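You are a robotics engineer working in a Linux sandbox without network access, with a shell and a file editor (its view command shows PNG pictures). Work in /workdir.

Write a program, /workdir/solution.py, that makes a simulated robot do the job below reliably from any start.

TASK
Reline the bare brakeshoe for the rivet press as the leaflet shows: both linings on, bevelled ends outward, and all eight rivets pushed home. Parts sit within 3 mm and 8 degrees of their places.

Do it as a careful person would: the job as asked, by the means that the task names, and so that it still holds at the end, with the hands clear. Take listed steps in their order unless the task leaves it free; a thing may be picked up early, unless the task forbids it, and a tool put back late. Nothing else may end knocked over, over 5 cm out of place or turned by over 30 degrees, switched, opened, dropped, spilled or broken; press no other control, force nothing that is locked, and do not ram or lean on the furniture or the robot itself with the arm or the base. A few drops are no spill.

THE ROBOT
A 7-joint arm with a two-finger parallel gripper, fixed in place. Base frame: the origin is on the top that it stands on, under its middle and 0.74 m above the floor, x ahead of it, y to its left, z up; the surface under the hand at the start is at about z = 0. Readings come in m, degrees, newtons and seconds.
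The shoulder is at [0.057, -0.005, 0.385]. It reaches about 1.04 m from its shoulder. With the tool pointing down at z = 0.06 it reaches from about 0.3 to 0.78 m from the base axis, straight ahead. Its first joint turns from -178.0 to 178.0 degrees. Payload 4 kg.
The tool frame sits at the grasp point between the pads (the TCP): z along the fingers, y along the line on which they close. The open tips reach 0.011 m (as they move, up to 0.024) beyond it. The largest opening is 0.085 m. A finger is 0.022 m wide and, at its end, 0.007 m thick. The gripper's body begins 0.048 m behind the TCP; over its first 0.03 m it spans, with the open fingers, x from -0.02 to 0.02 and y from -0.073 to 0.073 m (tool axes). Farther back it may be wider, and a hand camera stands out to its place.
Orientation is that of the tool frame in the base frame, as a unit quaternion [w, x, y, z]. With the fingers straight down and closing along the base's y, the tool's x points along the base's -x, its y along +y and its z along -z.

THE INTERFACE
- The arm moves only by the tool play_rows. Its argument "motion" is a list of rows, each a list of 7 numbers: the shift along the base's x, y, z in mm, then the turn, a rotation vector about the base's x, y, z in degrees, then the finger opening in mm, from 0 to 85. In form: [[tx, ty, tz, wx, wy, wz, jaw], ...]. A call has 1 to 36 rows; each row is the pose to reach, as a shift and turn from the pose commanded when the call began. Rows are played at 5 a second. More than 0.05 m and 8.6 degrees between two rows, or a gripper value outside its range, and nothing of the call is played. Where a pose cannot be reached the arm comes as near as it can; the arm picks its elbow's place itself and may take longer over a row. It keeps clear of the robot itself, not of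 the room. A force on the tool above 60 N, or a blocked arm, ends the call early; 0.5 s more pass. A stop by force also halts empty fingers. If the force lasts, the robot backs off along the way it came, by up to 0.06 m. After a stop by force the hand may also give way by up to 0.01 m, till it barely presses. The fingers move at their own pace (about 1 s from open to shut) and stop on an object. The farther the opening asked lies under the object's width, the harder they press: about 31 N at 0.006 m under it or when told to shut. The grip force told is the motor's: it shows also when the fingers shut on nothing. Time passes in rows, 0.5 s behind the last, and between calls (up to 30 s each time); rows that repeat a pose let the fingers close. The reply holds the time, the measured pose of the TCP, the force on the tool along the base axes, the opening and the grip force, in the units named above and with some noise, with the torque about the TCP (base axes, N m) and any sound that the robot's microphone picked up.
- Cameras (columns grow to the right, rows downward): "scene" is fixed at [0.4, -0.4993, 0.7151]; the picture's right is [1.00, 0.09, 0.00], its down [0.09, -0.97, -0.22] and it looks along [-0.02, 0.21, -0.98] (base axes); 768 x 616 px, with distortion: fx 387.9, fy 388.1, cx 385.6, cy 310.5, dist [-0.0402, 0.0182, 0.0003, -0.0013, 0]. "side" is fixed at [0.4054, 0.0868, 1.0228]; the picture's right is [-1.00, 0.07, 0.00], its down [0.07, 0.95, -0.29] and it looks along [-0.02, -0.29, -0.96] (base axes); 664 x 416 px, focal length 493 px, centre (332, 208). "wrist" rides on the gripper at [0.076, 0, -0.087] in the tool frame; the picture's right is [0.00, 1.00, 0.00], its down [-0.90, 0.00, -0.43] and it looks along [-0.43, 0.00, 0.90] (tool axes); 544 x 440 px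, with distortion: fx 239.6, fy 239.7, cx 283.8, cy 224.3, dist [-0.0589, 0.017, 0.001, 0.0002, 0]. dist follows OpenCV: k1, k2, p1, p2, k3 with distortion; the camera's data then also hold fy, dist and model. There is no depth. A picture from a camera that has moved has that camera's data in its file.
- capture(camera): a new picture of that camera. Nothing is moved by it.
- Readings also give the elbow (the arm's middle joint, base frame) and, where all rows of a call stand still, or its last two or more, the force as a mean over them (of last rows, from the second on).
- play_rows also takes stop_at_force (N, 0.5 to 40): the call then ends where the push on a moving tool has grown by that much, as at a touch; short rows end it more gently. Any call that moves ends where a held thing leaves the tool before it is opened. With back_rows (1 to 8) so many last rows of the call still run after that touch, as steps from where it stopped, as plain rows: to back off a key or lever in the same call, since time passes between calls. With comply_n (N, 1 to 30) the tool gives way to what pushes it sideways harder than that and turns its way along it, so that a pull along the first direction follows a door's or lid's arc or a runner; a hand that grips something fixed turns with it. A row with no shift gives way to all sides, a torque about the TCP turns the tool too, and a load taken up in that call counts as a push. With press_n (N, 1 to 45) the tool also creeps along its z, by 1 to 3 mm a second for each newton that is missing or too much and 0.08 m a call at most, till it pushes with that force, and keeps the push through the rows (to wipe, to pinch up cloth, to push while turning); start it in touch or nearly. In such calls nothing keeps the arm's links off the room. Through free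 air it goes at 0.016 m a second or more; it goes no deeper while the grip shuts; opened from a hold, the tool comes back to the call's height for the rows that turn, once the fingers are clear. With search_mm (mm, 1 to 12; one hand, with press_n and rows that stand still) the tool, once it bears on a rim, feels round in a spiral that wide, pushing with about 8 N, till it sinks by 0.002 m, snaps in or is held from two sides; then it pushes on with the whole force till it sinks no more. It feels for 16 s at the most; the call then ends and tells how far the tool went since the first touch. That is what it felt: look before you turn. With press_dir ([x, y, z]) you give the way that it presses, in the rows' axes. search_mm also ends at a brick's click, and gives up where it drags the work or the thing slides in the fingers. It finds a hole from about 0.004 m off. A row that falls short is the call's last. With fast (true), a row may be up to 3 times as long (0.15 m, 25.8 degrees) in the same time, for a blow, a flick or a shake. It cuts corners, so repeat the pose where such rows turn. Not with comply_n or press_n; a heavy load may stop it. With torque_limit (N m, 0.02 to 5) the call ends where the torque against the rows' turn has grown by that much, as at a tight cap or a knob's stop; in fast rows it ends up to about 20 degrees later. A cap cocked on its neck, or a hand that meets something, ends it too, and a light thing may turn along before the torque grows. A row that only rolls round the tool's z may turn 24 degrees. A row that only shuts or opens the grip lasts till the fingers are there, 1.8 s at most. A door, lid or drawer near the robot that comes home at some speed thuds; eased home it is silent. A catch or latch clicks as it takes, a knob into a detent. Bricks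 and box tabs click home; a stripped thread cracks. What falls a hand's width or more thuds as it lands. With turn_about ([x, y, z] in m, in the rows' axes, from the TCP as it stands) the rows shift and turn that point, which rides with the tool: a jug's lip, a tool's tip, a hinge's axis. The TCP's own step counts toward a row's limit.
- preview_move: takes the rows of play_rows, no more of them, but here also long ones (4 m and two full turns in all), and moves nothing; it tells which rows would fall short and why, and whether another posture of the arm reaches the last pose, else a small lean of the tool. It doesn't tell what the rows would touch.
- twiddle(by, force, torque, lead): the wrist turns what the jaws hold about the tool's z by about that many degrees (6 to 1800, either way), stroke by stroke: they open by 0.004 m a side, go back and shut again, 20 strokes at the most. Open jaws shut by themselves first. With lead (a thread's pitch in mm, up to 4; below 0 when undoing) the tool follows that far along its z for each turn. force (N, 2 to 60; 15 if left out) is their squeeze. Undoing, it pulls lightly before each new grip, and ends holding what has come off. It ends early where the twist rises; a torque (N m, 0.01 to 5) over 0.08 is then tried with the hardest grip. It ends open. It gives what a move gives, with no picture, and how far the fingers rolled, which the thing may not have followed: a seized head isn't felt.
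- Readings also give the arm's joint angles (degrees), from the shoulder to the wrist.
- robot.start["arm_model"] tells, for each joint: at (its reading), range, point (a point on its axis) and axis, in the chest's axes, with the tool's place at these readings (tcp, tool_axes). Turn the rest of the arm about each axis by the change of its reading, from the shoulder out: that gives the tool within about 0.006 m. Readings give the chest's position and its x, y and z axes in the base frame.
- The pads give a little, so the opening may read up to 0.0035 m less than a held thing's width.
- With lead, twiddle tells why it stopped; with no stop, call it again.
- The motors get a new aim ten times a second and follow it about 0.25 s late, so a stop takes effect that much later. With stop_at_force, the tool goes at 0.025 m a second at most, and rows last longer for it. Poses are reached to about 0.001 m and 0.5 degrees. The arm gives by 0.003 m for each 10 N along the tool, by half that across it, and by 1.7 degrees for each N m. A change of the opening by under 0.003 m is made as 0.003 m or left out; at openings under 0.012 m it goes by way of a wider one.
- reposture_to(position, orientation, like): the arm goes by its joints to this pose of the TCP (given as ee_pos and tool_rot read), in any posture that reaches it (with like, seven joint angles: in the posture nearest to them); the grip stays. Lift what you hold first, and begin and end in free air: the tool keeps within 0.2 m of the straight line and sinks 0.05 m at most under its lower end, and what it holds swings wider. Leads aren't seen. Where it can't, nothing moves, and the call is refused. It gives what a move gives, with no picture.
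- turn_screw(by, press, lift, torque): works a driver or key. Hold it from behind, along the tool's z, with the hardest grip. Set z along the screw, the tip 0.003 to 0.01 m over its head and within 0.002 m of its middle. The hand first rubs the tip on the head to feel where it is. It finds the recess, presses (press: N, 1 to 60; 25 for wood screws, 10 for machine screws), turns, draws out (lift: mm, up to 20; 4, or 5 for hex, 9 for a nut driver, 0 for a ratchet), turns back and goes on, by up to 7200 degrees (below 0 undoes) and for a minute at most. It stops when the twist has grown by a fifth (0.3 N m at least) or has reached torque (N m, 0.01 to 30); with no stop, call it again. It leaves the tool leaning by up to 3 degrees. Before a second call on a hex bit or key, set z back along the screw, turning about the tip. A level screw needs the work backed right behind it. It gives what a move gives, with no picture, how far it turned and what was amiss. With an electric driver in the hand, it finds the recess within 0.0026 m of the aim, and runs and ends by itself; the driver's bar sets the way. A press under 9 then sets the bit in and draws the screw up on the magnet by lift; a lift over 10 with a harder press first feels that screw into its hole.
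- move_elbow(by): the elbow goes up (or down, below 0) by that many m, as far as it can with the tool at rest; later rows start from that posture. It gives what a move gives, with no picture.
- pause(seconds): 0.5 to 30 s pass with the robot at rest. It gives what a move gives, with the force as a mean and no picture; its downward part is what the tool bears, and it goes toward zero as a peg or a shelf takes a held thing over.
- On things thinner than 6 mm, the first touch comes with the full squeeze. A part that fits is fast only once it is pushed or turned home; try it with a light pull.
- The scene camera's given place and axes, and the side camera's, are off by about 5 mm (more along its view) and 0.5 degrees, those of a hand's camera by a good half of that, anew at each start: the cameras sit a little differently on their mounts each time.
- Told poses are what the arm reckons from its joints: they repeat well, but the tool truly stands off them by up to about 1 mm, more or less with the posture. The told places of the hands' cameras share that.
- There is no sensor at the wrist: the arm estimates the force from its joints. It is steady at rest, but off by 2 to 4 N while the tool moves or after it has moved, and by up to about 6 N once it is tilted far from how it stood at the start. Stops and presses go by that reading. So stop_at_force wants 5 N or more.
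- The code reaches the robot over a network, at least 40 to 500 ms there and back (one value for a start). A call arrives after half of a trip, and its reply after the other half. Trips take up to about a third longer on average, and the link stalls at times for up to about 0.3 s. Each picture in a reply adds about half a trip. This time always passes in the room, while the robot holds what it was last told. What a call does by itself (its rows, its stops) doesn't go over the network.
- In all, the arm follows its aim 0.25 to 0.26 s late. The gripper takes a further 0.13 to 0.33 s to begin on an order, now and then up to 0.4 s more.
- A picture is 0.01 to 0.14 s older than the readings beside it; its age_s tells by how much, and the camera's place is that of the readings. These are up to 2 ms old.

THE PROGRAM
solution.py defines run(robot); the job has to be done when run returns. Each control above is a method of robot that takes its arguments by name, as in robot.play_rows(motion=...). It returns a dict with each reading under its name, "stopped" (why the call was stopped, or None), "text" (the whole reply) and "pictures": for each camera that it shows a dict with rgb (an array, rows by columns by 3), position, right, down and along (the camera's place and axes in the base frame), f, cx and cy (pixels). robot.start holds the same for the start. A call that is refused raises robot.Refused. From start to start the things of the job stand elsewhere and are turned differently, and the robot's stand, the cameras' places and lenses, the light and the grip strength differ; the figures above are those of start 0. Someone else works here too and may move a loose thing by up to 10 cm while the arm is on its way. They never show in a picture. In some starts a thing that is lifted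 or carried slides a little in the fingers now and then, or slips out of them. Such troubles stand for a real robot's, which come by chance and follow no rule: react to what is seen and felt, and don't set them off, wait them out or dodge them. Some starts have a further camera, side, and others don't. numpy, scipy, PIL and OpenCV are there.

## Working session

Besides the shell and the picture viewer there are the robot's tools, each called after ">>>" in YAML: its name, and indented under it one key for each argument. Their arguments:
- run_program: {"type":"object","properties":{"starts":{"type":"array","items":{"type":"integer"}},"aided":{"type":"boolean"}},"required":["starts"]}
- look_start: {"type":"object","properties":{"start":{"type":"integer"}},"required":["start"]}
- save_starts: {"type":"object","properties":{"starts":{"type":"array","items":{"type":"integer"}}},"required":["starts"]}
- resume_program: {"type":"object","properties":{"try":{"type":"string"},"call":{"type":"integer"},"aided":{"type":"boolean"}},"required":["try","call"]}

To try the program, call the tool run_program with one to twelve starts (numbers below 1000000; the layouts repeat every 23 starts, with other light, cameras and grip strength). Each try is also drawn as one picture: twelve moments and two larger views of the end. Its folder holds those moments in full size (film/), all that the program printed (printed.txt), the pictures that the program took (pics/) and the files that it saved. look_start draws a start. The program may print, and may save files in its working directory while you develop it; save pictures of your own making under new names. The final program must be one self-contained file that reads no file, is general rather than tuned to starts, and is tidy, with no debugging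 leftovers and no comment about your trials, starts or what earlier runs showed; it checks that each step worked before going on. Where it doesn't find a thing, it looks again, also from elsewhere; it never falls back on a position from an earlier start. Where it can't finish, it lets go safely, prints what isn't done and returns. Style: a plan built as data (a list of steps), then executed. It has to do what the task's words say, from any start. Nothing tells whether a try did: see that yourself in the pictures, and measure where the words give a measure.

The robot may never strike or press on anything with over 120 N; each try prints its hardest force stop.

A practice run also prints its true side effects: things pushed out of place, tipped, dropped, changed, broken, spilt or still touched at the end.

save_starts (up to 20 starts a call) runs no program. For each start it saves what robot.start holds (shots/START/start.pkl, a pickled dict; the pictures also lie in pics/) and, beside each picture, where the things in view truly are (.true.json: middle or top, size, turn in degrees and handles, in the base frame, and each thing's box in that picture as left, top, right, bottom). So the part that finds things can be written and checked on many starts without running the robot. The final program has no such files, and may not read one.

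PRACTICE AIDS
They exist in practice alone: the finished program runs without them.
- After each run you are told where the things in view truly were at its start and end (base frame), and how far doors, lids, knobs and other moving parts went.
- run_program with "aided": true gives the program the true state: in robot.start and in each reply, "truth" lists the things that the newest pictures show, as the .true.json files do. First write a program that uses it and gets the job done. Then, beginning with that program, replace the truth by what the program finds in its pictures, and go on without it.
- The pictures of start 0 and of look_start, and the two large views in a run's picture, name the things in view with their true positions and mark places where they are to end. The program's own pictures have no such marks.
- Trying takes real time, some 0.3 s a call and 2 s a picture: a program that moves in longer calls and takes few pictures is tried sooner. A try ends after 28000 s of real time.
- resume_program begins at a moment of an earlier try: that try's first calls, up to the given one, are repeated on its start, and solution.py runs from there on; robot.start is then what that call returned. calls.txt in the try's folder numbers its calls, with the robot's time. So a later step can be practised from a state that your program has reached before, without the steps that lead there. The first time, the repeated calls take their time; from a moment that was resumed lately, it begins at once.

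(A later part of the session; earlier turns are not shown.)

```bash
cd /workdir && cat src/30_shoe.py src/40_parts.py src/45_things.py
```

```text
# ---------------------------------------------------------------- finding the shoe

def pattern_mean(maps, points, yaw, cell):
    """For each cell, the mean over a turned pattern of points round it; there is a map for each height."""
    offsets = np.round(carry(turn(z=yaw), points)[:, :2] / cell).astype(int)
    return sum(np.roll(maps[z], -offset, (0, 1)) for offset, z in zip(offsets, points[:, 2])) / len(points)


def shoe_guesses(views, centre, span, cell):
    """Likely board poses, best first: a dark arch on a blue plate with wood all round."""
    rim = np.r_[cloud(np.linspace(-135, 135, 8), (-38, 38), (CRADLE_TOP,)),
                cloud((-141, 141), (-25, 0, 25), (CRADLE_TOP,))]
    around = np.r_[cloud(np.linspace(-140, 140, 6), (-62, 62), (BOARD_TOP,)),
                   cloud((-168, 168), (-35, 0, 35), (BOARD_TOP,))]
    arch = np.round(carry(SHOE_AXIS, on_arc(SHOE_RADIUS, *cloud((-36, -22, -7, 7, 22, 36), (-19, 19)).T)))
    steps = np.arange(-span, span + 1, cell)
    floor = grid(centre[0] + steps, centre[1] + steps, (0,))[:, :, 0]
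    yaws = np.arange(0, 180, 3)
    scores = np.zeros((len(yaws),) + floor.shape[:2], np.float32)
    for view in views:
        blueness, lightness = view.blueness(), view.lightness()
        wood = ramp(blueness, 0.16, 0.06)
        dark = ramp(np.average(lightness, weights=wood + 1e-6) - lightness, 0, 0.4) * ramp(blueness, 0.34, 0.24)
        patterns = []
        for layer, points in ((ramp(blueness, 0.23, 0.35), rim), (wood, around), (dark, arch)):
            patterns.append(({z: np.prod(view.read(layer, floor + z * UP), 0) for z in set(points[:, 2])}, points))
        for score, yaw in zip(scores, yaws):
            blue_rim, wood_around, dark_arch = (pattern_mean(maps, points, yaw, cell) for maps, points in patterns)
            score += blue_rim * wood_around ** 3 * dark_arch
    guesses = []
    for cell_index in peaks(scores.max(0), round(150 / cell), 0.05)[:3]:
        board = shift(*floor[cell_index]) @ turn(z=yaws[scores.argmax(0)[cell_index]])
        guesses.append(board if at(inv(board))[1] < 0 else board @ turn(z=180))
    return guesses


def calibrate(views, board, mount):
    """Fits the board's pose, the wrist camera's seat and the arm's small errors to the shoe and the finger pads."""
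    slack = [20, 20, 0.7, 0, 0, 5] + [3, 3, 5, 0.3, 0.3, 0.3] + [0.3] * 3 * len(views)
    board = shift(*at(board)[:2]) @ turn(z=bearing(board[:3, 0]))
    pads = [posed(view.tool, pad_model(view.gap)) for view in views]
    change = np.zeros(len(slack))
    for view in views:
        view.seat(mount)

    def models(trial):
        shoes = [posed(shift(*error) @ nudge(board, trial[:6]), SHOE_EDGES) for error in trial[12:].reshape(-1, 3)]
        return [np.vstack([shoe, pad]) if reach < 4 else shoe for shoe, pad in zip(shoes, pads)]

    def misses(trial):
        return np.concatenate([match.misses(view, model[:, :3], view.tool @ nudge(mount, trial[6:12]))
                               for view, model, match in zip(views, models(trial), matches)])

    for reach in (12, 10, 8, 6, 4, 3, 3, 2, 1.5, 1.5):
        matches = [match_edges(view, model, reach) for view, model in zip(views, models(change))]
        change = settle(misses, change, slack, reach / 4)
        for view in views:
            view.seat(nudge(mount, change[6:12]))
    support = (abs(misses(change)) < 1).sum() / max(1, sum(match.expected for match in matches))
    return nudge(board, change[:6]), nudge(mount, change[6:12]), support


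def board_tint(views, board):
    """The colour of the board behind the shoe."""
    wood = carry(board, cloud(np.arange(-200, 200, 8), np.arange(70, 170, 8), (BOARD_TOP,)))
    return np.median(np.vstack([tints[seen] for tints, seen in (view.read(view.tints(), wood) for view in views)]), 0)


# ---------------------------------------------------------------- finding linings

LINING_SEEN = 0.6


def lining_guesses(view):
    """Poses for each four dark spots that are spaced like a lining's bores."""
    pits = cv2.morphologyEx(cv2.GaussianBlur(view.lightness(), (0, 0), 1), cv2.MORPH_BLACKHAT, disc(31))
    warm = ramp(view.blueness(), 0.2, 0.1)
    tan = np.maximum(cv2.blur(warm, (31, 31)), cv2.blur(warm, (9, 9))) > 0.6
    cells = peaks(cv2.GaussianBlur(pits, (0, 0), 3) * view.open * tan, 15, 0.2)[:50]
    spots = np.array(cells, float).reshape(-1, 2)[:, ::-1]
    pairs = [(a, b) for a, b in itertools.combinations(spots, 2) if 16 < norm(b - a) < 80]
    bores = np.array([at(BORES[k]) for k in (2, 0, 1, 3)]) * (1, 1, 0)
    for (a, b), (c, d) in itertools.combinations(pairs, 2):
        c, d = (c, d) if (b - a) @ (d - c) > 0 else (d, c)
        along, across = (c + d - a - b) / 2, (b + d - a - c) / 2
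        area = along[1] * across[0] - along[0] * across[1]
        if norm(b - a - d + c) < 0.4 * norm(across) and 1.2 < abs(area) / (across @ across) < 3.4:
            rays = view.rays(np.array([a, b, c, d] if area > 0 else [b, a, d, c]))
            _, turns, places, errors = cv2.solvePnPGeneric(bores, rays, np.eye(3), None, flags=cv2.SOLVEPNP_IPPE)
            for rotation, place, error in zip(turns, places, np.ravel(errors)):
                pose = view.camera @ shift(*place.ravel()) @ turn(*np.degrees(rotation.ravel())) @ shift(z=5)
                if error * view.focus[0] < 2 and 0 < at(pose)[2] < 135 and axis(pose)[2] > 0.4:
                    yield pose


def fit_lining(views, guess, slack, reaches=(6, 4, 3, 2, 1.5)):
    """A lining's pose and its support. Its sides match anywhere along its arc, so the bores have to match too."""
    pose, support = fit_edges(views, LINING_EDGES, guess, slack, reaches)
    return pose, min(support, edge_support(views, posed(pose, BORE_EDGES), contrast=20))


def fit_either_way(views, guess):
    """The better of the two ways round that a lining may lie: its pose and its support."""
    fits = [fit_lining(views, guess @ turn(z=spin), (5, 5, 5, 5, 5, 5)) for spin in (0, 180)]
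    return max(fits, key=lambda fit: edge_support(views, posed(fit[0], LINING_EDGES)))


def find_linings(views, hints=()):
    """The poses of the linings that lie face up in these pictures. Hints are poses at which one is expected."""
    def rough_poses():
        for view in views:
            for guess in lining_guesses(view):
                for start in (guess, shift(*at(guess)) @ turn(z=bearing(guess[:3, 0]))):
                    if not any(near(start, pose, 40) and support > 0.75 for pose, support in fits):
                        pose, support = fit_lining([view], start, (8, 8, 12, 10, 10, 6), (8, 6, 4, 3, 2))
                        if support > 0.4:
                            yield pose

    fits, found = [], []
    for pose in itertools.chain(hints, rough_poses()):
        fits.append(fit_either_way(views, pose))
    for pose, support in sorted(fits, key=lambda fit: -fit[1]):
        if support > LINING_SEEN and not any(near(pose, other, 40) for other in found):
            found.append(pose)
    return found


# ---------------------------------------------------------------- finding rivets

def cylinder(radius, low, high, count=24):
    rim = circle_edge(radius, count)[:, :3]
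    return np.r_[rim + low * UP, rim + high * UP]


RIVET_HULLS = (cylinder(HEAD_RADIUS, -HEAD_HALF, HEAD_HALF),
               np.r_[cylinder(SHANK_RADIUS, CHAMFER - SHANK_END, -HEAD_HALF),
                     cylinder(SHANK_RADIUS - CHAMFER, -SHANK_END, 0, 12)])
RIVET_MIDDLE = -8 * UP
RIVET_TOP = cylinder(HEAD_RADIUS + 0.5, HEAD_HALF, HEAD_HALF + 4)


def standing(place):
    return shift(*place) @ shift(z=SHANK_END)


def head_down(place):
    return shift(*place) @ shift(z=HEAD_HALF) @ turn(y=180)


def lying(place, yaw):
    """A rivet on its side, with its head towards this bearing."""
    return shift(*place) @ turn(z=yaw) @ shift(-RIVET_MIDDLE[2], 0, HEAD_RADIUS + 0.2) @ turn(y=81)


def inside_rivet(view, pose, pixels):
    """How far each pixel lies inside the outline of a rivet at this pose."""
    head, end = view.project(carry(pose, [(0, 0, 0), (0, 0, -SHANK_END)]))
    angles = bearing(end - head) + np.arange(0, 360, 15)
    normals = np.array([cos(angles), sin(angles)])
    spread = normals.T @ pixels.T
    outlines = [(view.project(carry(pose, hull)) @ normals).max(0) for hull in RIVET_HULLS]
    return np.maximum(*((outline[:, None] - spread).min(0) for outline in outlines))


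class Brass:
    """Where a picture shows brass: yellower than the board, or a small white glint."""

    def __init__(self, view, board_tint, glints=True):
        yellow, red, bright = cv2.split(view.tints() - board_tint)
        white = ramp(bright, 0, 0.1) * ramp(-red, 0.02, 0.06) * ramp(yellow, -0.45, -0.35)
        glint = specks(white * ramp(prominence(bright, 31), 0.06, 0.16), 45)
        self.view = view
        self.share = np.minimum(ramp(yellow, 0.1, 0.3) + glint * glints, 1)

    def patch(self, pose, radius=19):
        """The pixels round a rivet, with their shares of brass."""
        middle = carry(pose, RIVET_MIDDLE)
        half = int(min(radius * self.view.focus[0] / max(carry(inv(self.view.camera), middle)[2], 60), 50))
        offsets = cloud(range(-half, half + 1), range(-half, half + 1))
        pixels = np.round(self.view.project(middle)) + offsets[norm(offsets) <= half]
        pixels = pixels[sample(self.view.open, pixels) > 0.99]
        return self.view, pixels, sample(self.share, pixels)


def rivet_score(patches, pose):
    """How much brass a rivet at this pose explains, and its support: 1 if brass fills its outline and ends there."""
    depth = np.concatenate([inside_rivet(view, pose, pixels) for view, pixels, _ in patches])
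    share = np.concatenate([share for _, _, share in patches])
    cover, halo = ramp(depth, -1, 1), (depth > -4.5) & (depth < -2)
    gain = cover @ (2 * share - cover)
    return gain, gain / max(cover @ cover, 60) - 2 * share[halo].sum() / max(halo.sum(), 1)


def fit_rivet(maps, guess, slack):
    """Fits a rivet's outline to the brass. Gives the pose, the brass explained and the support."""
    patches = [brass.patch(guess) for brass in maps]
    change = np.zeros(6)

    def misses(trial):
        return np.concatenate([ramp(inside_rivet(view, nudge(guess, trial), pixels), -softness, softness) - share
                               for view, pixels, share in patches])

    for softness in (3, 3, 2, 2, 1.5, 1, 1, 1):
        change = settle(misses, change, slack, 2)
    return nudge(guess, change), *rivet_score(patches, nudge(guess, change))


def brass_spots(maps, board, centre, span):
    """Places on the bench over which the pictures agree on brass, best first."""
    steps = np.arange(-span, span + 1, 2.0)
    floor = grid(centre[0] + steps, centre[1] + steps, (0,))[:, :, 0]
    floor[..., 2] = floor_height(floor)
    floor = carry(board, floor)
    views, layers = [brass.view for brass in maps], [np.log(brass.share + 0.05) for brass in maps]
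    score = 0
    for height in (3, 7, 12, 17, 22):
        agreed, count = vote(views, layers, floor + height * UP)
        score = np.maximum(score, ndimage.gaussian_filter(np.exp(agreed) * (count > 1), 1.5))
    return [floor[cell] for cell in peaks(score, 7, 0.25)[:24]]


def rivet_at(maps, place):
    """The best of the ways that a rivet may rest at a place, as fit_rivet gives it."""
    patches = [brass.patch(standing(place), 25) for brass in maps]
    on_side = [lying(place, yaw) @ shift(z=slide) for yaw in range(0, 360, 20) for slide in (-6, 0)]
    on_side = sorted(on_side, key=lambda pose: -rivet_score(patches, pose)[0])
    reverse = next(pose for pose in on_side if axis(pose) @ axis(on_side[0]) < 0)
    fits = [fit_rivet(maps, pose, (4, 4, 2, 1, 1, 0)) for pose in (standing(place), head_down(place))]
    fits += [fit_rivet(maps, pose, (2, 4, 4, 15, 3, 0)) for pose in (on_side[0], reverse)]
    return best_of(fits)


def grounded(pose, board):
    """A rivet's pose, set down on the table, the board or the cradle plate if it is nearly there."""
    lowest = carry(inv(board) @ pose, np.vstack(RIVET_HULLS))[:, 2].min()
    drop = min((lowest - floor for floor in (0, BOARD_TOP, CRADLE_TOP)), key=abs)
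    return shift(z=-drop) @ pose if abs(drop) < 5 else pose


def find_rivets(maps, board, centre, span):
    """The poses of the loose rivets round a place of the board's frame, the surest first."""
    fits = [rivet_at(maps, place) for place in brass_spots(maps, board, centre, span)]
    found = []
    for pose, _, support in sorted(fits, key=lambda fit: -fit[1]):
        if support > 0.35 and all(norm(carry(pose, RIVET_MIDDLE) - carry(other, RIVET_MIDDLE)) > 11 for other in found):
            found.append(grounded(pose, board))
    return found


def brass_in_bore(maps, bore):
    """The share of a bore's mouth that shows brass, or glares as brightly as the lining round it; None if hidden."""
    mouth = carry(bore, np.vstack([cylinder(radius, -1, -1, 8) for radius in (1.5, 3, 4)]))
    surround, layers = carry(bore, cylinder(BORE_RADIUS + 3, 0, 0)), []
    for brass in maps:
        lightness = brass.view.lightness()
        lining = np.percentile(brass.view.read(lightness, surround)[0], 75)
        layers.append(np.maximum(brass.share, lightness > lining - 0.15))
    share, count = vote([brass.view for brass in maps], layers, mouth)
    return np.average(share, weights=count) if count.mean() > 0.7 else None


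# ---------------------------------------------------------------- finding what stands in the way

def on_leaflet(across, up):
    return carry(turn(x=-LEAFLET_LEAN), cloud(across, (0,), up))


def leaflet_points(views, board, board_tint):
    """The leaflet, found by its white margin; no points if the pictures don't show it."""
    cell, half = 3, LEAFLET_HALF
    tints = [view.tints() - board_tint for view in views]
    whites = [ramp(-tint[..., 0], 0.08, 0.15) * ramp(tint[..., 2], -0.05, 0.15) for tint in tints]
    margin, beside = (np.round(np.r_[on_leaflet(np.linspace(10 - half, half - 10, 12), (inset,)),
                                     on_leaflet((inset - half, half - inset), (15, 35, 55, 75, 95))])
                      for inset in (4, -5))
    floor = grid(np.arange(-540, 541, cell), np.arange(60, 480, cell), (0,))[:, :, 0]
    maps = {z: vote(views, whites, carry(board, floor + z * UP))[0] for z in {*margin[:, 2], *beside[:, 2]}}
    yaws = np.arange(-24, 25, 1.0)
    scores = np.array([pattern_mean(maps, margin, yaw, cell) - pattern_mean(maps, beside, yaw, cell) for yaw in yaws])
    best = np.unravel_index(scores.argmax(), scores.shape)
    pose = board @ shift(*floor[best[1:]]) @ turn(z=yaws[best[0]])
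    sheet = np.r_[on_leaflet(np.linspace(-half, half, 54), np.arange(0, 60, 8)),
                  on_leaflet(np.linspace(-half, half, 22), np.linspace(70, LEAFLET_LENGTH, 13))]
    return carry(pose, sheet) if scores[best] > 0.25 else np.empty((0, 3))


def cloth_points(views, board):
    """The outside of the heap that looks blue from everywhere, apart from the cradle."""
    floor = grid(np.arange(-640, 641, 6), np.arange(-200, 280, 6), (0,))[:, :, 0]
    layers = [ramp(view.blueness(), 0.26, 0.36) for view in views]
    heap = (abs(floor[..., 0]) > CRADLE_X + 40) | (abs(floor[..., 1]) > CRADLE_Y + 40)
    points = []
    for height in range(6, 135, 8):
        blue, count = vote(views, layers, carry(board, floor[heap] + height * UP))
        heap[heap] = (blue > 0.85) & (count > 1)
        heap = ndimage.binary_fill_holes(heap)
        inner = ndimage.binary_erosion(heap)
        points.append(floor[heap & ~inner] + height * UP)
        heap = inner
    return carry(board, np.vstack(points + [floor[heap] + height * UP]))
```

```bash
cd /workdir && cat src/50_arm.py src/60_bench.py
```

```text
# ---------------------------------------------------------------- the arm

def wrist_of(tool):
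    """The wrist's centre, from the shoulder."""
    return at(tool) - HAND_LENGTH * axis(tool) - SHOULDER


def attitude(tool):
    """The tool's lean from straight down (a rotation vector) and the bearing of its camera side."""
    lean = swing(-UP, axis(tool))
    return lean, bearing((turn(*-lean) @ tool)[:3, 0])


def tool_pose(place, lean, heading):
    return shift(*place) @ turn(*lean) @ turn(z=heading) @ POINT_DOWN


def plain_posture(tool):
    """Roughly the joint angles that reach a pose with the elbow up."""
    wrist = wrist_of(tool)
    span = np.clip(norm(wrist), NEAREST, FARTHEST)
    rise = np.degrees(np.arccos((UPPER_ARM ** 2 + span ** 2 - FOREARM ** 2) / (2 * UPPER_ARM * span)))
    elbow = np.degrees(np.arccos((span ** 2 - UPPER_ARM ** 2 - FOREARM ** 2) / (2 * UPPER_ARM * FOREARM)))
    shoulder = angle_between(UP, wrist) - rise
    hand = turn(y=-shoulder - elbow) @ turn(z=-bearing(wrist)) @ tool
    roll = (bearing(axis(hand)) + 90) % 180 - 90
    bend = np.copysign(angle_between(UP, axis(hand)), axis(hand)[0])
    spin = bearing(-(turn(y=-bend) @ turn(z=-roll) @ hand)[:3, 0])
    return np.array([bearing(wrist), shoulder, 0, elbow, -roll, bend, -spin])


def winding(tool):
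    """The bearing of the camera side, counted so that the wrist is wound least."""
    outward = bearing(wrist_of(tool))
    return outward + wrap(attitude(tool)[1] - outward)


def strain(tool):
    """How awkward a pose is for the arm: 0 if easy, infinite if out of reach."""
    span = norm(wrist_of(tool))
    if not NEAREST <= span <= FARTHEST:
        return np.inf
    bend, spin = plain_posture(tool)[5:]
    wound = abs(wrap(attitude(tool)[1] - bearing(wrist_of(tool))))
    if abs(bend) > 112 or wound > 160:
        return np.inf
    return (2 * ramp(-span, -NEAREST - 25, -NEAREST) + 2 * ramp(span, FARTHEST - 30, FARTHEST)
            + 2 * ramp(bend, 95, 112) + ramp(-bend, -12, 20) + 2 * ramp(max(wound, abs(spin)), 115, 160))


def within_reach(tool):
    """The pose, drawn level towards or away from the shoulder as far as the arm needs."""
    wrist = wrist_of(tool)
    span = np.clip(norm(wrist), NEAREST, FARTHEST)
    level = np.sqrt(max(span ** 2 - wrist[2] ** 2, 0))
    return shift(*(unit(wrist[:2]) * level - wrist[:2])) @ tool


def aloft(tool, lean=22):
    """A pose in free air and close to the robot, leaning outward. The wrist is straight at a lean of 35 degrees."""
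    outward = unit(wrist_of(tool) * (1, 1, 0))
    wrist = SHOULDER + 280 * outward + 150 * UP
    return tool_pose(wrist, lean * np.cross(outward, UP), attitude(tool)[1]) @ shift(z=HAND_LENGTH)


def straight(start, goal, step=40.0):
    """Poses along the direct way from start to goal."""
    count = int(max(norm(at(goal) - at(start)) / step, norm(turn_of(goal @ inv(start))) / 8)) + 1
    return [between(start, goal, (k + 1) / count) for k in range(count)]


class Arm:
    """The robot's controls in terms of poses: tool is the pose that it reads, aim the one that it was told."""

    def __init__(self, robot):
        self.robot = robot
        self.note(robot.start)
        self.jaw = min(self.gap, WIDE_OPEN)
        self.cameras = list(robot.start["pictures"])
        self.mount = inv(self.tool) @ told_camera(robot.start["pictures"]["wrist"])

    def note(self, reading, aim=None):
        """Takes in a reading. A stop sets the aim anew; it is then the mean of the readings, which scatter round it."""
        w, x, y, z = reading["tool_rot"]
        self.tool = shift(*np.array(reading["ee_pos"]) * 1000)
        self.tool[:3, :3] = Rotation.from_quat([x, y, z, w]).as_matrix()
        self.gap = reading["finger_gap"] * 1000
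        self.joints = reading["joint angles"]
        self.stopped = reading["stopped"]
        if aim is None or self.stopped or not near(aim, self.tool, 2, 1.5):
            self.aim, self.readings = self.tool, 1
        else:
            self.readings = min(self.readings + 1, 8)
            self.aim = between(aim, self.tool, 1 / self.readings)

    def look(self, name="wrist"):
        picture = self.robot.capture(camera=name)["pictures"][name]
        return View(picture, self.tool, self.gap, self.mount) if name == "wrist" else View(picture)

    def rows(self, poses):
        rows, rotation = [], np.zeros(3)
        for pose in poses:
            short = turn_of(pose @ inv(self.aim))
            long = short - 360 * unit(short)
            rotation = short if norm(short - rotation) <= norm(long - rotation) else long
            rows.append(np.r_[at(pose) - at(self.aim), rotation, self.jaw].tolist())
        return rows

    def follow(self, poses, **options):
        """Plays poses that lie close together. Tells whether they all were played."""
        while poses:
            rows = list(itertools.takewhile(lambda row: norm(row[3:6]) < 170, self.rows(poses[:35])))
            last, poses = poses[len(rows) - 1], poses[len(rows):]
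            self.note(self.robot.play_rows(motion=rows + rows[-1:], **options), last)
            if not self.stopped and not near(self.tool, last, 1.4, 1):
                self.note(self.robot.pause(seconds=0.6), last)
            if self.stopped or not near(self.tool, last, 8, 6):
                return False
            if poses:
                poses = straight(self.aim, poses[0], 45) + poses[1:]
        return True

    def go(self, poses):
        if not self.follow(poses):
            raise Setback(self.stopped or "the arm fell short")

    def move(self, goal, step=10.0):
        self.go(straight(self.aim, goal, step))

    def touch(self, goal, force=6):
        """Goes slowly towards a pose till something is met. Gives the way that is left."""
        self.follow(straight(self.aim, goal, 2.5), stop_at_force=force)
        return norm(at(self.aim) - at(goal))

    def grip(self, opening):
        self.jaw = opening
        self.follow([self.aim] * 2)

    def preview(self, poses):
        stride = len(poses) // 30 + 1
        return self.robot.preview_move(motion=self.rows(poses[::-1][::stride][::-1]))["text"]

    def can_follow(self, poses):
        return "would fall short" not in self.preview(poses)

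    def can_reach(self, goal):
        return "no clear posture" not in self.preview(self.route(goal, 200))

    def heading(self):
        """The bearing of the camera side, counted on as far as the wrist is wound."""
        outward = bearing(wrist_of(self.aim))
        wound = self.joints[6] + self.joints[4] * cos(self.joints[5])
        return outward + wound + wrap(attitude(self.aim)[1] - outward - wound)

    def twisted(self):
        return abs(self.joints[2]) > 60 or abs(self.joints[4]) > 125

    def raise_elbow(self):
        if abs(self.joints[2]) > 40:
            with contextlib.suppress(self.robot.Refused):
                self.note(self.robot.move_elbow(by=0.3), self.aim)

    def route(self, goal, level):
        """Poses up to a height, across and down to a goal, with the camera turning round the outside."""
        first = np.r_[at(self.aim)[:2], max(level, at(self.aim)[2]), attitude(self.aim)[0], self.heading()]
        last = np.r_[at(goal)[:2], max(level, at(goal)[2]), attitude(goal)[0], winding(goal)]
        count = int(max(norm((last - first)[:3]) / 38, norm((last - first)[3:]) / 7.5)) + 2
        corners = straight(self.aim, tool_pose(first[:3], first[3:6], first[6]))
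        corners += [tool_pose(s[:3], s[3:6], s[6]) for s in np.linspace(first, last, count)[1:]]
        corners += straight(corners[-1], goal)
        poses = [self.aim]
        for corner in corners:
            poses += straight(poses[-1], within_reach(corner), 45)
        return poses[1:]

    def unwind(self, goal):
        """Goes to a pose in free air by the joints, into the plain posture. Tells whether there was a way."""
        x, y, z, w = Rotation.from_matrix(goal[:3, :3]).as_quat().tolist()
        place, joints = (at(goal) / 1000).tolist(), plain_posture(goal).tolist()
        with contextlib.suppress(self.robot.Refused):
            self.note(self.robot.reposture_to(position=place, orientation=[w, x, y, z], like=joints))
            return True
        return False


# ---------------------------------------------------------------- the loose parts

@dataclass
class Grip:
    """How a part sits in the hand. A rough grip only serves to move it to where it can be taken well."""
    pose: np.ndarray
    width: float
    drawback: float
    rough: bool = False
    on_floor: bool = False
    play: float = 11

    @property
    def opening(self):
        return self.width + self.play

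    def tool(self, part_pose):
        return part_pose @ inv(self.pose)


def between_pads(width, lean, across, depth):
    """A pose in the tool's frame: leaning about the closing line, off the pads' middle, over their lower corner."""
    behind = (depth - (PAD_HALF - abs(across)) * sin(abs(lean))) / cos(lean)
    return shift(across, 0, tip_reach(width) - behind) @ turn(y=180 + lean)


def spun(pose):
    return [pose @ turn(z=spin) for spin in range(0, 360, 12)]


class Lining:
    name, width = "lining", 2 * HALF_WIDTH
    body = np.array([at(along_lining(*place)) for place in
                     cloud(np.linspace(-LINING_ARC, LINING_ARC, 17), np.linspace(-HALF_WIDTH, HALF_WIDTH, 8))])
    hull = np.r_[body * (1.03, 1.08, 1), body * (1, 1.08, 1) - 10 * UP]

    def __init__(self, pose):
        self.pose = pose

    def alike(self):
        return [self.pose]

    def grips(self):
        """Across its width. In a good grip the pads end short of its inner face, so that they miss the shoe."""
        for lean, spin in itertools.product(range(-36, 37, 6), (0, 180)):
            for along in (0, -5, 5, -10, 10):
                pose = between_pads(self.width, lean, 0.18 * lean, 7.5) @ turn(z=spin) @ inv(along_lining(along))
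                yield Grip(pose, self.width, abs(lean) / 15 + 3 * ramp(lean, 15, 36) + abs(along) / 6)
            for roll in (-10, 10):
                pose = between_pads(self.width, lean, 0.1 * lean, 13) @ turn(x=roll) @ turn(z=spin)
                yield Grip(pose, self.width, abs(lean) / 15 + 2, rough=True)

    def stops(self, spots):
        """Where it may be put down for a new grip."""
        return [Lining(spot @ shift(z=LINING_RISE) @ turn(z=yaw)) for spot in spots for yaw in (0, 180)]

    def refit(self, view, tint, guess):
        """Its pose by a picture from close by, and whether that shows it."""
        pose, support = fit_lining([view], guess, (4, 4, 2, 2, 2, 3))
        return pose, support > LINING_SEEN

    def refit_held(self, view, tint, guess):
        """The same in the fingers, where it may have slid or swung."""
        fits = []
        for slide, lean in itertools.product((0, -7, 7, -14, 14), (0, -8, 8, -16, 16, -24, 24)):
            start = guess @ turn(y=lean) @ shift(x=slide)
            fits.append(fit_lining([view], start, (5, 1, 3, 2, 8, 1), (8, 6, 4, 3, 2, 1.5)))
            if fits[-1][1] > 0.78:
                break
        pose, support = best_of(fits)
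        return pose, support > LINING_SEEN


class Rivet:
    name, width, length = "rivet", 2 * HEAD_RADIUS, HEAD_HALF + SHANK_END
    body = hull = np.vstack(RIVET_HULLS)[::3]

    def __init__(self, pose):
        self.tilt = angle_between(axis(pose), UP)
        self.stands, self.lies = self.tilt < 45, 45 <= self.tilt < 135
        self.pose = shift(*at(pose)) @ turn(z=bearing(axis(pose))) @ turn(y=self.tilt) if self.lies else pose

    def alike(self):
        return [self.pose] if self.lies else spun(self.pose)

    def grips(self):
        """Across its head, best with the shank leaning into the camera's view; by the shank if it is head down."""
        if self.stands:
            for lean, drawback in ((22, 0), (16, 0.4), (28, 0.4), (34, 1), (40, 2), (8, 3), (0, 5)):
                yield Grip(between_pads(self.width, lean, min(0.25 * lean, 6), 5.5 + lean / 30), self.width, drawback)
        elif self.lies:
            for (pose, width, drawback), spin, play in itertools.product(self.floor_holds(), (0, 180), (11, 6)):
                yield Grip(turn(z=spin) @ pose @ turn(y=self.tilt), width, drawback + spin / 90 + (11 - play) / 2,
                           rough=True, on_floor=True, play=play)
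        else:
            for lean in (-40, -25, 0, 25, 40):
                pose = between_pads(2 * SHANK_RADIUS, lean, 0, 9) @ turn(y=180) @ shift(z=13)
                yield Grip(pose, 2 * SHANK_RADIUS, 0, rough=True)

    def floor_holds(self):
        """Pose, width and drawback for a rivet on its side: across its head, across its shank, or from end to end."""
        depth, shank = HEAD_RADIUS - 0.5, 2 * SHANK_RADIUS
        for lean, across in [(lean, 7 * np.sign(lean)) for lean in (-45, -38, -30, -15, 0, 15, 30)] + [(0, -7), (0, 7)]:
            yield between_pads(self.width, lean, across, depth), self.width, abs(across) / 10
            end_to_end = between_pads(self.length, lean, across, depth) @ turn(z=90) @ shift(x=10)
            yield end_to_end, self.length, 5 + abs(lean) / 15
        for lean, overlap in itertools.product((0, -10), (9, 15)):
            yield between_pads(shank, lean, -PAD_HALF, depth) @ shift(x=SHANK_END - overlap), shank, 4 - overlap / 10

    def stops(self, spots):
        """Where it may be put down for a new grip: on its end if possible, else so that it comes to lie."""
        on_side = [lying(at(spot), bearing(spot[:3, 0]) + yaw) for spot in spots for yaw in (0, 180)]
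        if self.stands or self.lies:
            return [Rivet(pose) for pose in [standing(at(spot)) for spot in spots] + on_side]
        toppling = [pose @ turn(y=30) for pose in on_side]
        return [Rivet(pose) for pose in toppling + [head_down(at(spot)) for spot in spots]]

    def refit(self, view, tint, guess):
        """Its pose by a picture from close by, and whether that shows it."""
        slack = (0.1, 4, 4, 10, 0.1, 0) if self.lies else (4, 4, 0.05, 0, 0, 0)
        pose, _, support = fit_rivet([Brass(view, tint)], guess, slack)
        return pose, support > 0.35

    def refit_held(self, view, tint, guess):
        """The same in the fingers, where it may have slid. One that has swung counts as lost: its lean is too unsure.

        The head's top mirrors the light, so it is left out where enough else is in view.
        """
        pose, slant = guess, angle_between(axis(guess), at(view.camera) - at(guess))
        for _ in range(2):
            topless = view.without([carry(pose, RIVET_TOP)])
            brass = Brass(topless, tint, glints=False) if slant > 28 else Brass(view, tint)
            pose, _, support = fit_rivet([brass], guess, (3, 1, 0, 2, 0, 0))
        free = fit_rivet([brass], guess, (3, 1, 0, 2, 5, 0))[0]
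        swung = slant < 66 and angle_between(axis(free), axis(guess)) > 11
        return pose, support > 0.4 and not swung


def same(part, other):
    return part.name == other.name and near(part.pose, other.pose, 0.9 * part.width)


def tip_corners(gap):
    return cloud((-PAD_HALF, PAD_HALF), (-gap / 2, gap / 2), (tip_reach(gap),))


def protrusion(grip):
    """How far a held rivet's end stands out beyond the finger tips."""
    return SHANK_END + carry(inv(grip.pose), tip_corners(grip.width))[:, 2].min()


# ---------------------------------------------------------------- keeping clear

def hand_boxes(gap):
    """The hand as boxes in the tool's frame: low corner, high corner, the margin wanted round it."""
    tip, half = tip_reach(gap), gap / 2
    links = max(half + 31, 56)
    boxes = [(-20, -links, -62, 20, links, tip - 37, 4),
             (-20, -70, -100, 20, 70, -62, 5),
             (-42, -42, -200, 42, 42, -80, 10),
             (-70, -70, -400, 70, 70, -200, 20),
             (40, -22, -130, 103, 22, -76, 8),
             (-68, -25, -135, -35, 25, -85, 8),
             (0, -48, -178, 80, 48, -135, 10)]
    for thickness, low, high, margin in ((7.5, tip - 15, tip, 0), (14, tip - 38, tip - 15, 1)):
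        boxes += [(-PAD_HALF, y, low, PAD_HALF, y + thickness, high, margin) for y in (half, -half - thickness)]
    return np.array(boxes)


def pedestal_points():
    """The plate that the robot stands on, its first link and the camera mast."""
    plate = cloud(np.linspace(-120, 120, 13), np.linspace(-120, 225, 19), (104,))
    posts = [cylinder(radius, z, z + 30, 12) + (x, y, 0)
             for x, y, radius in ((SHOULDER[0], 0, 55), (-50, 160, 45)) for z in range(110, 440, 60)]
    return np.vstack([plate] + posts)


SHOE_HULLS = [carry(SHOE_AXIS, on_arc(*cloud((SHOE_RADIUS - 4, LINING_RADIUS + 2), (angle, angle + 12), (-29, 29)).T))
              for angle in range(-48, 48, 12)]


def fixture_points():
    """The lined shoe, the rivet holders and the board's rim, in the board's frame."""
    shoe = carry(SHOE_AXIS, on_arc(LINING_RADIUS, *cloud(np.linspace(-54, 54, 45), np.linspace(-22, 22, 5)).T))
    holders = [ring + circle_edge(RING_RADIUS, 12)[:, :3] for ring in RINGS]
    rim = [cloud(np.arange(-BOARD_X, BOARD_X, 5), BOARD_Y, (BOARD_TOP,)),
           cloud((-BOARD_X, BOARD_X), np.arange(*BOARD_Y, 5), (BOARD_TOP,))]
    return np.vstack([shoe] + holders + rim)


def fence_points():
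    """Behind the leaflet's top and beyond the bench's far corner the room is unknown, so the hand keeps out."""
    heights = np.arange(20, 700, 40)
    return np.r_[cloud(np.arange(-470, 800, 30), (380,), heights), cloud((-470,), np.arange(200, 380, 30), heights)]


def floor_height(points):
    """The height of the table, board or cradle plate under points of the board's frame."""
    x, y = abs(points[..., 0]), points[..., 1]
    on_board = (x < BOARD_X) & (y > BOARD_Y[0]) & (y < BOARD_Y[1])
    return np.where((x < CRADLE_X) & (abs(y) < CRADLE_Y), CRADLE_TOP, BOARD_TOP * on_board)


def lifted(tool, height):
    """The pose raised as steeply as it can be without moving along the closing line."""
    closing = tool[:3, 1]
    return shift(*unit(UP - closing * closing[2]) * height) @ tool


CUBE = cloud((0, 1), (0, 1), (0, 1))


@dataclass
class Move:
    """How to take a part, and where to put it down if it needs a new grip on its way."""
    cost: float
    part: object
    grip: Grip
    tool: np.ndarray
    stop: object = None


def cheapest(moves):
    return min((move for move in moves if move and move.cost < np.inf), key=lambda move: move.cost, default=None)


class Space:
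    """The room that the hand has among the things on the bench, and the choice of poses in it."""

    def __init__(self, board, things, failed, heading):
        self.board, self.failed, self.heading = board, failed, heading
        self.things = np.vstack([np.empty((0, 3))] + things)
        self.points = np.vstack([pedestal_points(), carry(board, np.r_[fixture_points(), fence_points()]), self.things])

    def room(self, tool, boxes):
        """The room that each box has beyond its margin."""
        local = carry(inv(tool), self.points)
        local = local[(abs(local[:, :2]) < 140).all(1)].T
        low, high = boxes[:, :3], boxes[:, 3:6]
        beyond = np.maximum(low[..., None] - local, local - high[..., None])
        room = (np.sqrt((np.maximum(beyond, 0) ** 2).sum(1)) + np.minimum(beyond.max(1), 0)).min(1, initial=50)
        corners = carry(inv(self.board) @ tool, low[:, None] + (high - low)[:, None] * CUBE)
        return np.minimum(room, (corners[..., 2] - floor_height(corners)).min(1) + FLOOR_DOUBT) - boxes[:, 6]

    def effort(self, tools):
        """What speaks against these poses: strain, lean, a long turn, and having failed there before."""
        failures = sum(near(tools[0], pose, 45, 22) for pose in self.failed)
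        lean, twist = angle_between(axis(tools[0]), -UP), abs(winding(tools[0]) - self.heading)
        return max(map(strain, tools)) + lean / 40 + twist / 200 + 2 * failures ** 2

    def easiest(self, choices, gap):
        """The cost and the value of the best choice. Each is a drawback, the poses that it needs and a value."""
        boxes, best = hand_boxes(gap), (np.inf, None)
        costs = [drawback + self.effort(tools) for drawback, tools, _ in choices]
        for cost, (_, tools, value) in sorted(zip(costs, choices), key=lambda pair: pair[0]):
            if cost >= best[0]:
                break
            room = np.min([self.room(tool, boxes) for tool in tools], 0)
            cost += 2 * (ramp(-room, -12, 0) ** 2).sum()
            if room.min() > 0 and cost < best[0]:
                best = cost, value
        return best

    def picks(self, part):
        """For each grip that the part can be taken with, the easiest way to do so."""
        moves = []
        for grip in part.grips():
            choices = [(grip.drawback, (tool, lifted(tool, STANDOFF)), tool) for tool in map(grip.tool, part.alike())]
            cost, tool = self.easiest(choices, grip.opening)
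            if tool is not None:
                moves.append(Move(cost, part, grip, tool))
        return moves

    def placing(self, grip, targets):
        """The cost of bringing a held part to the easiest of these poses, and that pose."""
        choices = [(0, (tool, lifted(tool, STANDOFF)), tool @ grip.pose) for tool in map(grip.tool, targets)]
        return self.easiest(choices, grip.opening)

    def free_spots(self, part):
        """Empty places on the board between the shoe and the leaflet."""
        spots = [self.board @ shift(x, 112, BOARD_TOP) for x in (0, -70, 70, -140, 140)]
        size = norm(part.body).max() + 20
        return [spot for spot in spots if norm((self.things - at(spot))[:, :2]).min(initial=size) >= min(size, 75)]

    def plan(self, part, goal, stops):
        """The first move on a part's way, with at most so many stops. The goal gives the end poses that suit a grip."""
        picks = self.picks(part)

        def towards(targets):
            return cheapest(replace(pick, cost=pick.cost + self.placing(pick.grip, targets(pick.grip))[0])
                            for pick in picks)

        def by_way_of(stop):
            first = towards(lambda grip: stop.alike())
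            onward = first and self.plan(stop, goal, stops - 1)
            return onward and replace(first, cost=first.cost + onward.cost + 5, stop=stop)

        detours = map(by_way_of, part.stops(self.free_spots(part)) if stops else [])
        return towards(goal) or cheapest(itertools.islice(filter(None, detours), 2))

    def viewpoint(self, mount, target, distance, side, slant, heading=None):
        """A pose from which the wrist camera sees a point, as nearly as may be from this bearing and slant."""
        wished = turn(z=side) @ turn(y=slant)
        for stray in (0, 12, 25, 40):
            choices, ways = [], range(0, 360, 60 if stray else 360)
            for way, spin, pitch in itertools.product(ways, range(0, 360, 20), (0, 10, 20)):
                back = axis(wished @ turn(z=way) @ turn(y=stray))
                tool = turn(z=spin) @ POINT_DOWN
                tool = turn(*swing(axis(tool @ mount @ turn(x=pitch)), -back)) @ tool
                tool = shift(*(target + back * distance - at(tool @ mount))) @ tool
                astray = 0 if heading is None else abs(wrap(spin - heading))
                choices.append((astray / 20 + abs(pitch - 10) / 40, (tool, shift(z=-15) @ tool), tool))
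            tool = self.easiest(choices, WIDE_OPEN)[1]
            if tool is not None:
                return tool
        return None
```

```bash
cd /workdir && cat dev/build.sh dev/drops.py dev/trace.py dev/rec.py dev/ld.py dev/n.sh; ls; ls dev
```

```text
cd /workdir; cat src/*.py "$@" dev/trace.py dev/rec.py > solution.py; python -m py_compile solution.py; rm -rf __pycache__

# ---- development: let rivets fall over the shoe, then do the job
import random as _random
def drop_rivet(job, side, bore):
    rng=_random.Random(int(abs(at(job.board)[0]*1000))+side*10+bore)
    mouth=job.board@lining_seat(side)@BORES[bore]
    def goal(grip): return spun(mouth@shift(z=SHANK_END-10)) if protrusion(grip)>10.5 and not grip.rough else []
    parts=[p for p in job.loose if isinstance(p,Rivet) and p.stands and job.on_board(p.pose)[0]*side>200]
    move=job.best_move(parts,goal)
    if move is None or move.stop: return
    job.pick_up(move)
    target=job.space().placing(job.grip,goal(job.grip))[1]
    tool=job.grip.tool(target@shift(z=24)); k=rng.choice((0,0,1))
    off=job.board[:3,:3]@np.array([side*rng.uniform(0,50),rng.uniform(0,25),rng.uniform(0,25)])*k
    job.travel(shift(*off)@tool); job.let_go(); print('DROPPED',side,bore,job.on_board(job.arm.tool))
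    job.recover(side); job.failed.clear()
Job.drop_rivet=drop_rivet
_seq=PLAN[:3]
for _s in (LEFT,RIGHT): _seq+=[Step(Job.lay_lining,_s)]+[Step(Job.drop_rivet,_s,b) for b in range(4)]
PLAN=_seq+[s for s in PLAN if s not in _seq]
SEARCH_AREAS=SEARCH_AREAS[:6]
_choose=Job.choose
def choose(s,*a):
    try: return _choose(s,*a)
    except Setback as e:
        if 'within reach' in str(e): raise RuntimeError(e)
        raise
Job.choose=choose
TRIES=4
# ---- development tracing
def _d(a,b):
    m=inv(a)@b; return '%s %s'%(at(m),turn_of(m))
import sys as _sys, functools as _ft
def _wrap(name,show,callers=None):
    owner,attr=(globals()[name.split('.')[0]],name.split('.')[1]) if '.' in name else (None,name)
    f=getattr(owner,attr) if owner else globals()[attr]
    @_ft.wraps(f)
    def g(*a,**k):
        who=_sys._getframe(1).f_code.co_name; r=f(*a,**k); globals()['_who']=who
        if callers is None or who not in callers: print(who+'>'+attr,show(r,*a,**k))
        return r
    setattr(owner,attr,g) if owner else globals().__setitem__(attr,g)
def _mk(kind,r,g): REC.mark(kind,pose=r[0],guess=g,who=_who,rest=r[1:]); return ''
_wrap('fit_edges',lambda r,v,m,g,*a:_mk('lin' if m is LINING_EDGES else 'shoe',r,g)+'%s sup %.2f'%(_d(g,r[0]),r[1]),('find_linings','fit_lining','refit_held','<listcomp>','<genexpr>'))
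_wrap('fit_rivet',lambda r,m,g,*a:_mk('riv',r,g)+'%s gain %.0f sup %.2f'%(_d(g,r[0]),r[1],r[2]),('rivet_at','refit_held','<listcomp>','<genexpr>'))
def _held(kind):
    def f(r,s,v,t,g):
        globals()['_who']='refit_held'; return _mk(kind,r,g)+'%s %s'%(_d(g,r[0]),r[1])+(' sup %.2f'%edge_support([v],posed(r[0],LINING_EDGES)) if kind=='lin' else '')
    return f
_wrap('Rivet.refit_held',_held('riv')); _wrap('Lining.refit_held',_held('lin'))
_wrap('fit_lining',lambda r,v,g,*a:_mk('lin',r,g)+'%s sup %.2f'%(_d(g,r[0]),r[1]),('rough_poses','<genexpr>','<listcomp>','fit_either_way','refit_held'))
_wrap('find_linings',lambda r,v,h=():[_mk('lin',(p,1),h[0])+_d(h[0],p) for p in r if near(p,h[0],45)],('survey',))
_wrap('calibrate',lambda r,v,b,m:(REC.mark('cal',board=r[0],mount=r[1]),at(r[0]),_d(m,r[1]),'%.2f'%r[2])[1:])
_wrap('board_tint',lambda r,*a:REC.mark('tint',tint=r))
_wrap('misfit',lambda r,*a:'%.2f %.2f'%r,('confirm_lining',))
_wrap('brass_in_bore',lambda r,m,b:(REC.mark('bore',pose=b,share=r,views=len(m)),r and round(r,2))[1])
def _lam(g): return np.degrees(np.arctan2(-g.pose[0,2],-g.pose[2,2]))
_wrap('Job.choose',lambda m,s,*a:'%s at %s tilt %.0f cost %.1f lam %.0f w%d stop %s j %s'%(m.part.name,s.on_board(m.part.pose),angle_between(axis(m.part.pose),UP),m.cost,_lam(m.grip),m.grip.width,m.stop and (s.on_board(m.stop.pose),getattr(m.stop,'tilt','')),np.round(plain_posture(m.tool))))
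_wrap('Job.survey',lambda r,s,c:'%s: '%np.round(c)+' '.join('%s%s%d'%(p.name[0],s.on_board(p.pose).round().astype(int),angle_between(axis(p.pose),UP)) for p in s.loose))
_wrap('Arm.touch',lambda r,s,g,*a:'%s left %.1f'%(bool(s.stopped),r))
_wrap('Arm.grip',lambda r,s,o:'%.0f gap %.1f'%(o,s.gap),('let_go','push_rivet'))
_wrap('Arm.unwind',lambda r,s,g:np.round(s.joints))
_re=Arm.raise_elbow
def _r(s):
    j=np.round(s.joints); _re(s)
    if abs(j[2])>40: print('travel>raise_elbow',j,np.round(s.joints))
Arm.raise_elbow=_r
_perform=Step.perform
def _p(s,job): print('== STEP',s,'t=%.0f'%[l[2]['t'] for l in REC.log if 't' in l[2]][-1]); REC.mark('step',text=str(s)); _perform(s,job)
Step.perform=_p

# ---- development recorder
import pickle as _pickle, traceback as _tb
np.set_printoptions(precision=1, suppress=True, linewidth=170)
class Recorder:
    def __init__(s, robot):
        s._r=robot; s.Refused=robot.Refused; s.start=robot.start; s.log=[('start',{},s._slim(robot.start))]; s.truth=robot.start.get('truth')
    def _slim(s,r):
        r=dict(r); r['pictures']={k:{**{a:b for a,b in v.items() if a!='rgb'},'png':cv2.imencode('.png',v['rgb'])[1]} for k,v in r.get('pictures',{}).items()}; return r
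    def mark(s,tag,**kw): s.log.append(('mark',{'tag':tag,**kw},{}))
    def __getattr__(s,name):
        f=getattr(s._r,name)
        def call(**kw):
            r=f(**kw); s.log.append((name,kw,s._slim(r))); s.truth=r.get('truth') or s.truth
            if r.get('stopped') and 'as was asked' not in r['stopped'] or 'short' in r['text'] or 'sound' in r['text']: print('  !!',name,r.get('t'),str(r['stopped'])[:120],[l[:200] for l in r['text'].split('\n') if 'short' in l or 'sound' in l])
            return r
        return call
_run=run
_print=print; _lines=[]
def print(*a,**k): _lines.append('[%d] '%(sum(l[0]!='mark' for l in REC.log)-1)+' '.join(map(str,a))) if 'REC' in globals() else _print(*a,**k)
def run(robot):
    global REC
    REC=Recorder(robot)
    try: _run(REC)
    except Exception: print(_tb.format_exc()); _print('CRASH',_tb.format_exc()[-300:])
    finally: open('notes.txt','w').write('\n'.join(_lines)+'\n'); _pickle.dump(REC.log,open('log.pkl','wb'))
import sys,glob,pickle,time
exec(''.join(open(f).read() for f in sorted(glob.glob('/workdir/src/*.py'))))
from PIL import Image
np.set_printoptions(precision=2, suppress=True, linewidth=170)
def unpic(p): return {**p,'rgb':cv2.imdecode(p['png'],1)}
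class Log:
    def __init__(s,d):
        s.name=d.rstrip('/').split('/')[-1]; s.log=pickle.load(open(d+'/log.pkl','rb')); st=s.log[0][2]; st['pictures']={k:unpic(v) for k,v in st['pictures'].items()}
        class R: start=st
        s.arm=A=Arm(R); A.told_mount=A.mount; s.truth=st.get('truth'); s.views=[]; tag=''; n=0; truth=s.truth; s.marks=[]
        for name,kw,r in s.log:
            if name=='mark' and kw['tag']=='cal': s.board=kw['board']; A.mount=kw['mount']
        for name,kw,r in s.log[1:]:
            if name=='mark': tag=kw['tag']; s.marks.append((n,kw)); continue
            n+=1; truth=r.get('truth') or truth
            if 'ee_pos' in r: A.note(r)
            if name=='capture':
                p=unpic(r['pictures'][kw['camera']]); v=View(p,A.tool,A.gap,A.mount) if kw['camera']=='wrist' else View(p); v.tag=tag; v.n=n; v.truth=truth; s.views.append(v); tag=''
        s.end=truth
        if s.name[:3] in('006','007'):
            s.board,A.mount,s.sup=calibrate(s.tagged('shoe')+s.tagged('jaw')[:2],s.board,A.told_mount)
            for v in s.views: v.seat(A.mount)
    def tagged(s,t): return [v for v in s.views if v.tag.startswith(t)]
    def at(s,n): return min(s.views,key=lambda v:abs(v.n-n))
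    def things(s,n): return [t for t in s.truth if n in t['name']] or [t for v in s.views for t in v.truth if n in t['name']][:1]
SURV=sorted(glob.glob('/workdir/runs/00[67]_*'))
def pack(ims,out,W=1900):
    x=y=h=0;pos=[]
    for im in ims:
        if x+im.shape[1]>W: x=0;y+=h;h=0
        pos.append((x,y));x+=im.shape[1];h=max(h,im.shape[0])
    M=Image.new('RGB',(max(p[0]+im.shape[1] for p,im in zip(pos,ims)),y+h))
    for p,im in zip(pos,ims): M.paste(Image.fromarray(np.clip(im,0,255).astype(np.uint8)),p)
    M.save(out)
def crop(v,P,h,scale,layer=None,pts=()):
    u=np.round(v.project(np.array(P,float))); im=v.rgb if layer is None else np.dstack([layer]*3).astype(np.float32)
    im=cv2.resize(cv2.getRectSubPix(im,(2*h+1,2*h+1),(float(u[0]),float(u[1]))),None,fx=scale,fy=scale,interpolation=cv2.INTER_CUBIC)
    im=np.ascontiguousarray(np.clip(im,0,255).astype(np.uint8))
    for Q,col in zip(pts,((0,255,0),(255,0,0),(0,100,255))):
        for a in v.project(Q): cv2.circle(im,tuple((((a-u+h+.5)*scale-.5)*16).astype(int).tolist()),10,col,-1,cv2.LINE_AA,4)
    return im
def yellow(L):
    ys=[]
    for v in L.tagged('shoe'):
        y,ok=v.read(v.tints(),carry(L.board,cloud(np.r_[-200:200:8],np.r_[70:170:8],(12,)))); ys+=list(y[ok])
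    return np.median(ys,0)
def C(t): return np.array(t['centre'])*1000
def outline(v,pose,h,scale,layer=None,pts=()):
    P=carry(pose,RIVET_MIDDLE); im=crop(v,P,h,scale,layer,pts); u=np.round(v.project(P)); n=im.shape[0]
    px=(cloud(range(n),range(n))[:,::-1]+.5)/scale-.5-h+u; d=inside_rivet(v,pose,px).reshape(n,n)
    im[(abs(d)<.5/scale)&(np.add.outer(range(n),range(n))%4<2)]=(0,255,255); return im
def marks(L,k,n): return [m for i,m in L.marks if i==n and m['tag']==k]
def calls(L,a,b,text=False):
    cs=[c for c in L.log if c[0]!='mark']
    for n in range(a,b+1):
        name,kw,r=cs[n]
        if 'ee_pos' in r: print(n,name,len(kw.get('motion',[])),np.round(kw.get('motion',[[0]])[-1],1),np.array(r['ee_pos'])*1000,r['force'],r['finger_gap'],r['t'],r['stopped'] if text else bool(r['stopped']))

def track(L,name,a=0,b=9999,least=0.5):
    "prints changes of truth positions in the true board frame"
    s=L.things('brakeshoe')[0]; B=inv(shift(*C(s)[:2])@turn(z=s['yaw'])); known=[]; cs=[c for c in L.log if c[0]!='mark']
    for n,(nm,kw,r) in enumerate(cs):
        for t in r.get('truth') or []:
            if name in t['name']:
                p=carry(B,C(t))
                if not any(norm(p-k)<least for k in known):
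                    known.append(p)
                    if a<=n<=b: print(n,nm,t['name'],p.round(1),t.get('tilt'),t['yaw'])
def R(n,s): 
    L=Log('/workdir/runs/%03d_start%d'%(n,s)); L.tint=[m['tint'] for i,m in L.marks if m['tag']=='tint'][-1]; return L
def show(ims,W=1900):
    import os
    if os.path.exists('/workdir/view/a.png'): os.remove('/workdir/view/a.png')
    pack(ims,'/workdir/view/a.png',W)
import json
class Plain:
    "views of an unaided run, from its pics folder"
    def __init__(s,run,start):
        st=pickle.load(open('/workdir/shots/%d/start.pkl'%start,'rb'))
        class Rb: start=st; Refused=KeyError
        s.job=Job(Rb); s.arm=A=s.job.arm; s.told=A.mount; s.dir='/workdir/runs/%03d_start%d/pics/'%(run,start)
        s.ns=sorted(int(f.split('/')[-1].split('_')[0]) for f in glob.glob(s.dir+'*_wrist.png'))
        s.truth=json.load(open('/workdir/shots/%d/pics/000_scene.true.json'%start))
    def view(s,n,gap=85,name='wrist'):
        p=json.load(open(s.dir+'%03d_%s.json'%(n,name))); p['rgb']=np.array(Image.open(s.dir+'%03d_%s.png'%(n,name)).convert('RGB'))
        v=View(p,told_camera(p)@inv(s.told),gap,s.arm.mount) if name=='wrist' else View(p); v.n=n; return v
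    def calib(s):
        V=[s.view(n) for n in s.ns[2:7]]
        g=shoe_guesses([s.view(2,name='scene')],(300,0),750,8)[0]; g=shoe_guesses(V[:1],at(g),270,3)[0]
        g=fit_edges(V[:1],SHOE_EDGES,g,(20,20,4,.5,.5,5))[0]
        s.board,s.arm.mount,sup=calibrate(V,g,s.told); s.tint=board_tint(V,s.board); s.job.board,s.job.tint=s.board,s.tint; s.V=V
        print('board',at(s.board),bearing(s.board[:3,0]),sup)
    def call(s,n,gap=85):
        caps=[int(l.split()[0]) for l in open(s.dir+'../calls.txt') if 'capture' in l]
        allp=sorted(int(f.split('/')[-1].split('_')[0]) for f in glob.glob(s.dir+'*.png')); allp=[a for a in allp if a>0]
        return s.view(allp[caps.index(n)],gap)
def shot(n):
    st=pickle.load(open('/workdir/shots/%d/start.pkl'%n,'rb'))
    class Rb: start=st
    A=Arm(Rb); V={k:View(p,A.tool,A.gap,A.mount) if k=='wrist' else View(p) for k,p in st['pictures'].items()}
    T=[t for f in glob.glob('/workdir/shots/%d/pics/*.true.json'%n) for t in json.load(open(f))['things']]
    s=([t for t in T if 'brakeshoe' in t['name']] or [t for m in SHOTS if m%23==n%23 for f in glob.glob('/workdir/shots/%d/pics/*.true.json'%m) for t in json.load(open(f))['things'] if 'brakeshoe' in t['name']])[0]
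    return V,shift(*C(s)[:2])@turn(z=s['yaw']),T
SHOTS=sorted(int(d.split('/')[-1]) for d in glob.glob('/workdir/shots/*'))
# n.sh RUN START FROM TO
awk -v a=$3 -v b=$4 '{n=substr($1,2)+0; if(n>=a&&n<=b)print}' /workdir/runs/$1_start$2/notes.txt | grep -v -E 'brass_in_bore' | sed -E 's/ +/ /g; s/\[ /[/g; s/ \]/]/g; s/-?0\.([] ])/0\1/g' | cut -c1-${5:-170}
dev
pics
runs
shots
solution.py
src
src_024
src_025
start0
view
ba.py
build.sh
drops.py
dump.py
e1.py
e2.py
e3.py
e4.py
e5.py
flip.py
j.py
ld.py
m1.py
m2.py
m3.py
m4.py
mont.py
n.sh
rec.py
s.py
sub.py
t1.py
t10.py
t11.py
t12.py
t13.py
t14.py
t2.py
t20.py
t21.py
t22.py
t23.py
t24.py
t25.py
t26.py
t27.py
t28.py
t29.py
t3.py
t30.py
t31.py
t32.py
t33.py
t34.py
t35.py
t36.py
t37.py
t38.py
t39.py
t4.py
t40.py
t41.py
t42.py
t43.py
t5.py
t6.py
t7.py
t8.py
t9.py
tidy1.py
tidy2.py
trace.py
vis.py
xlib.py
```

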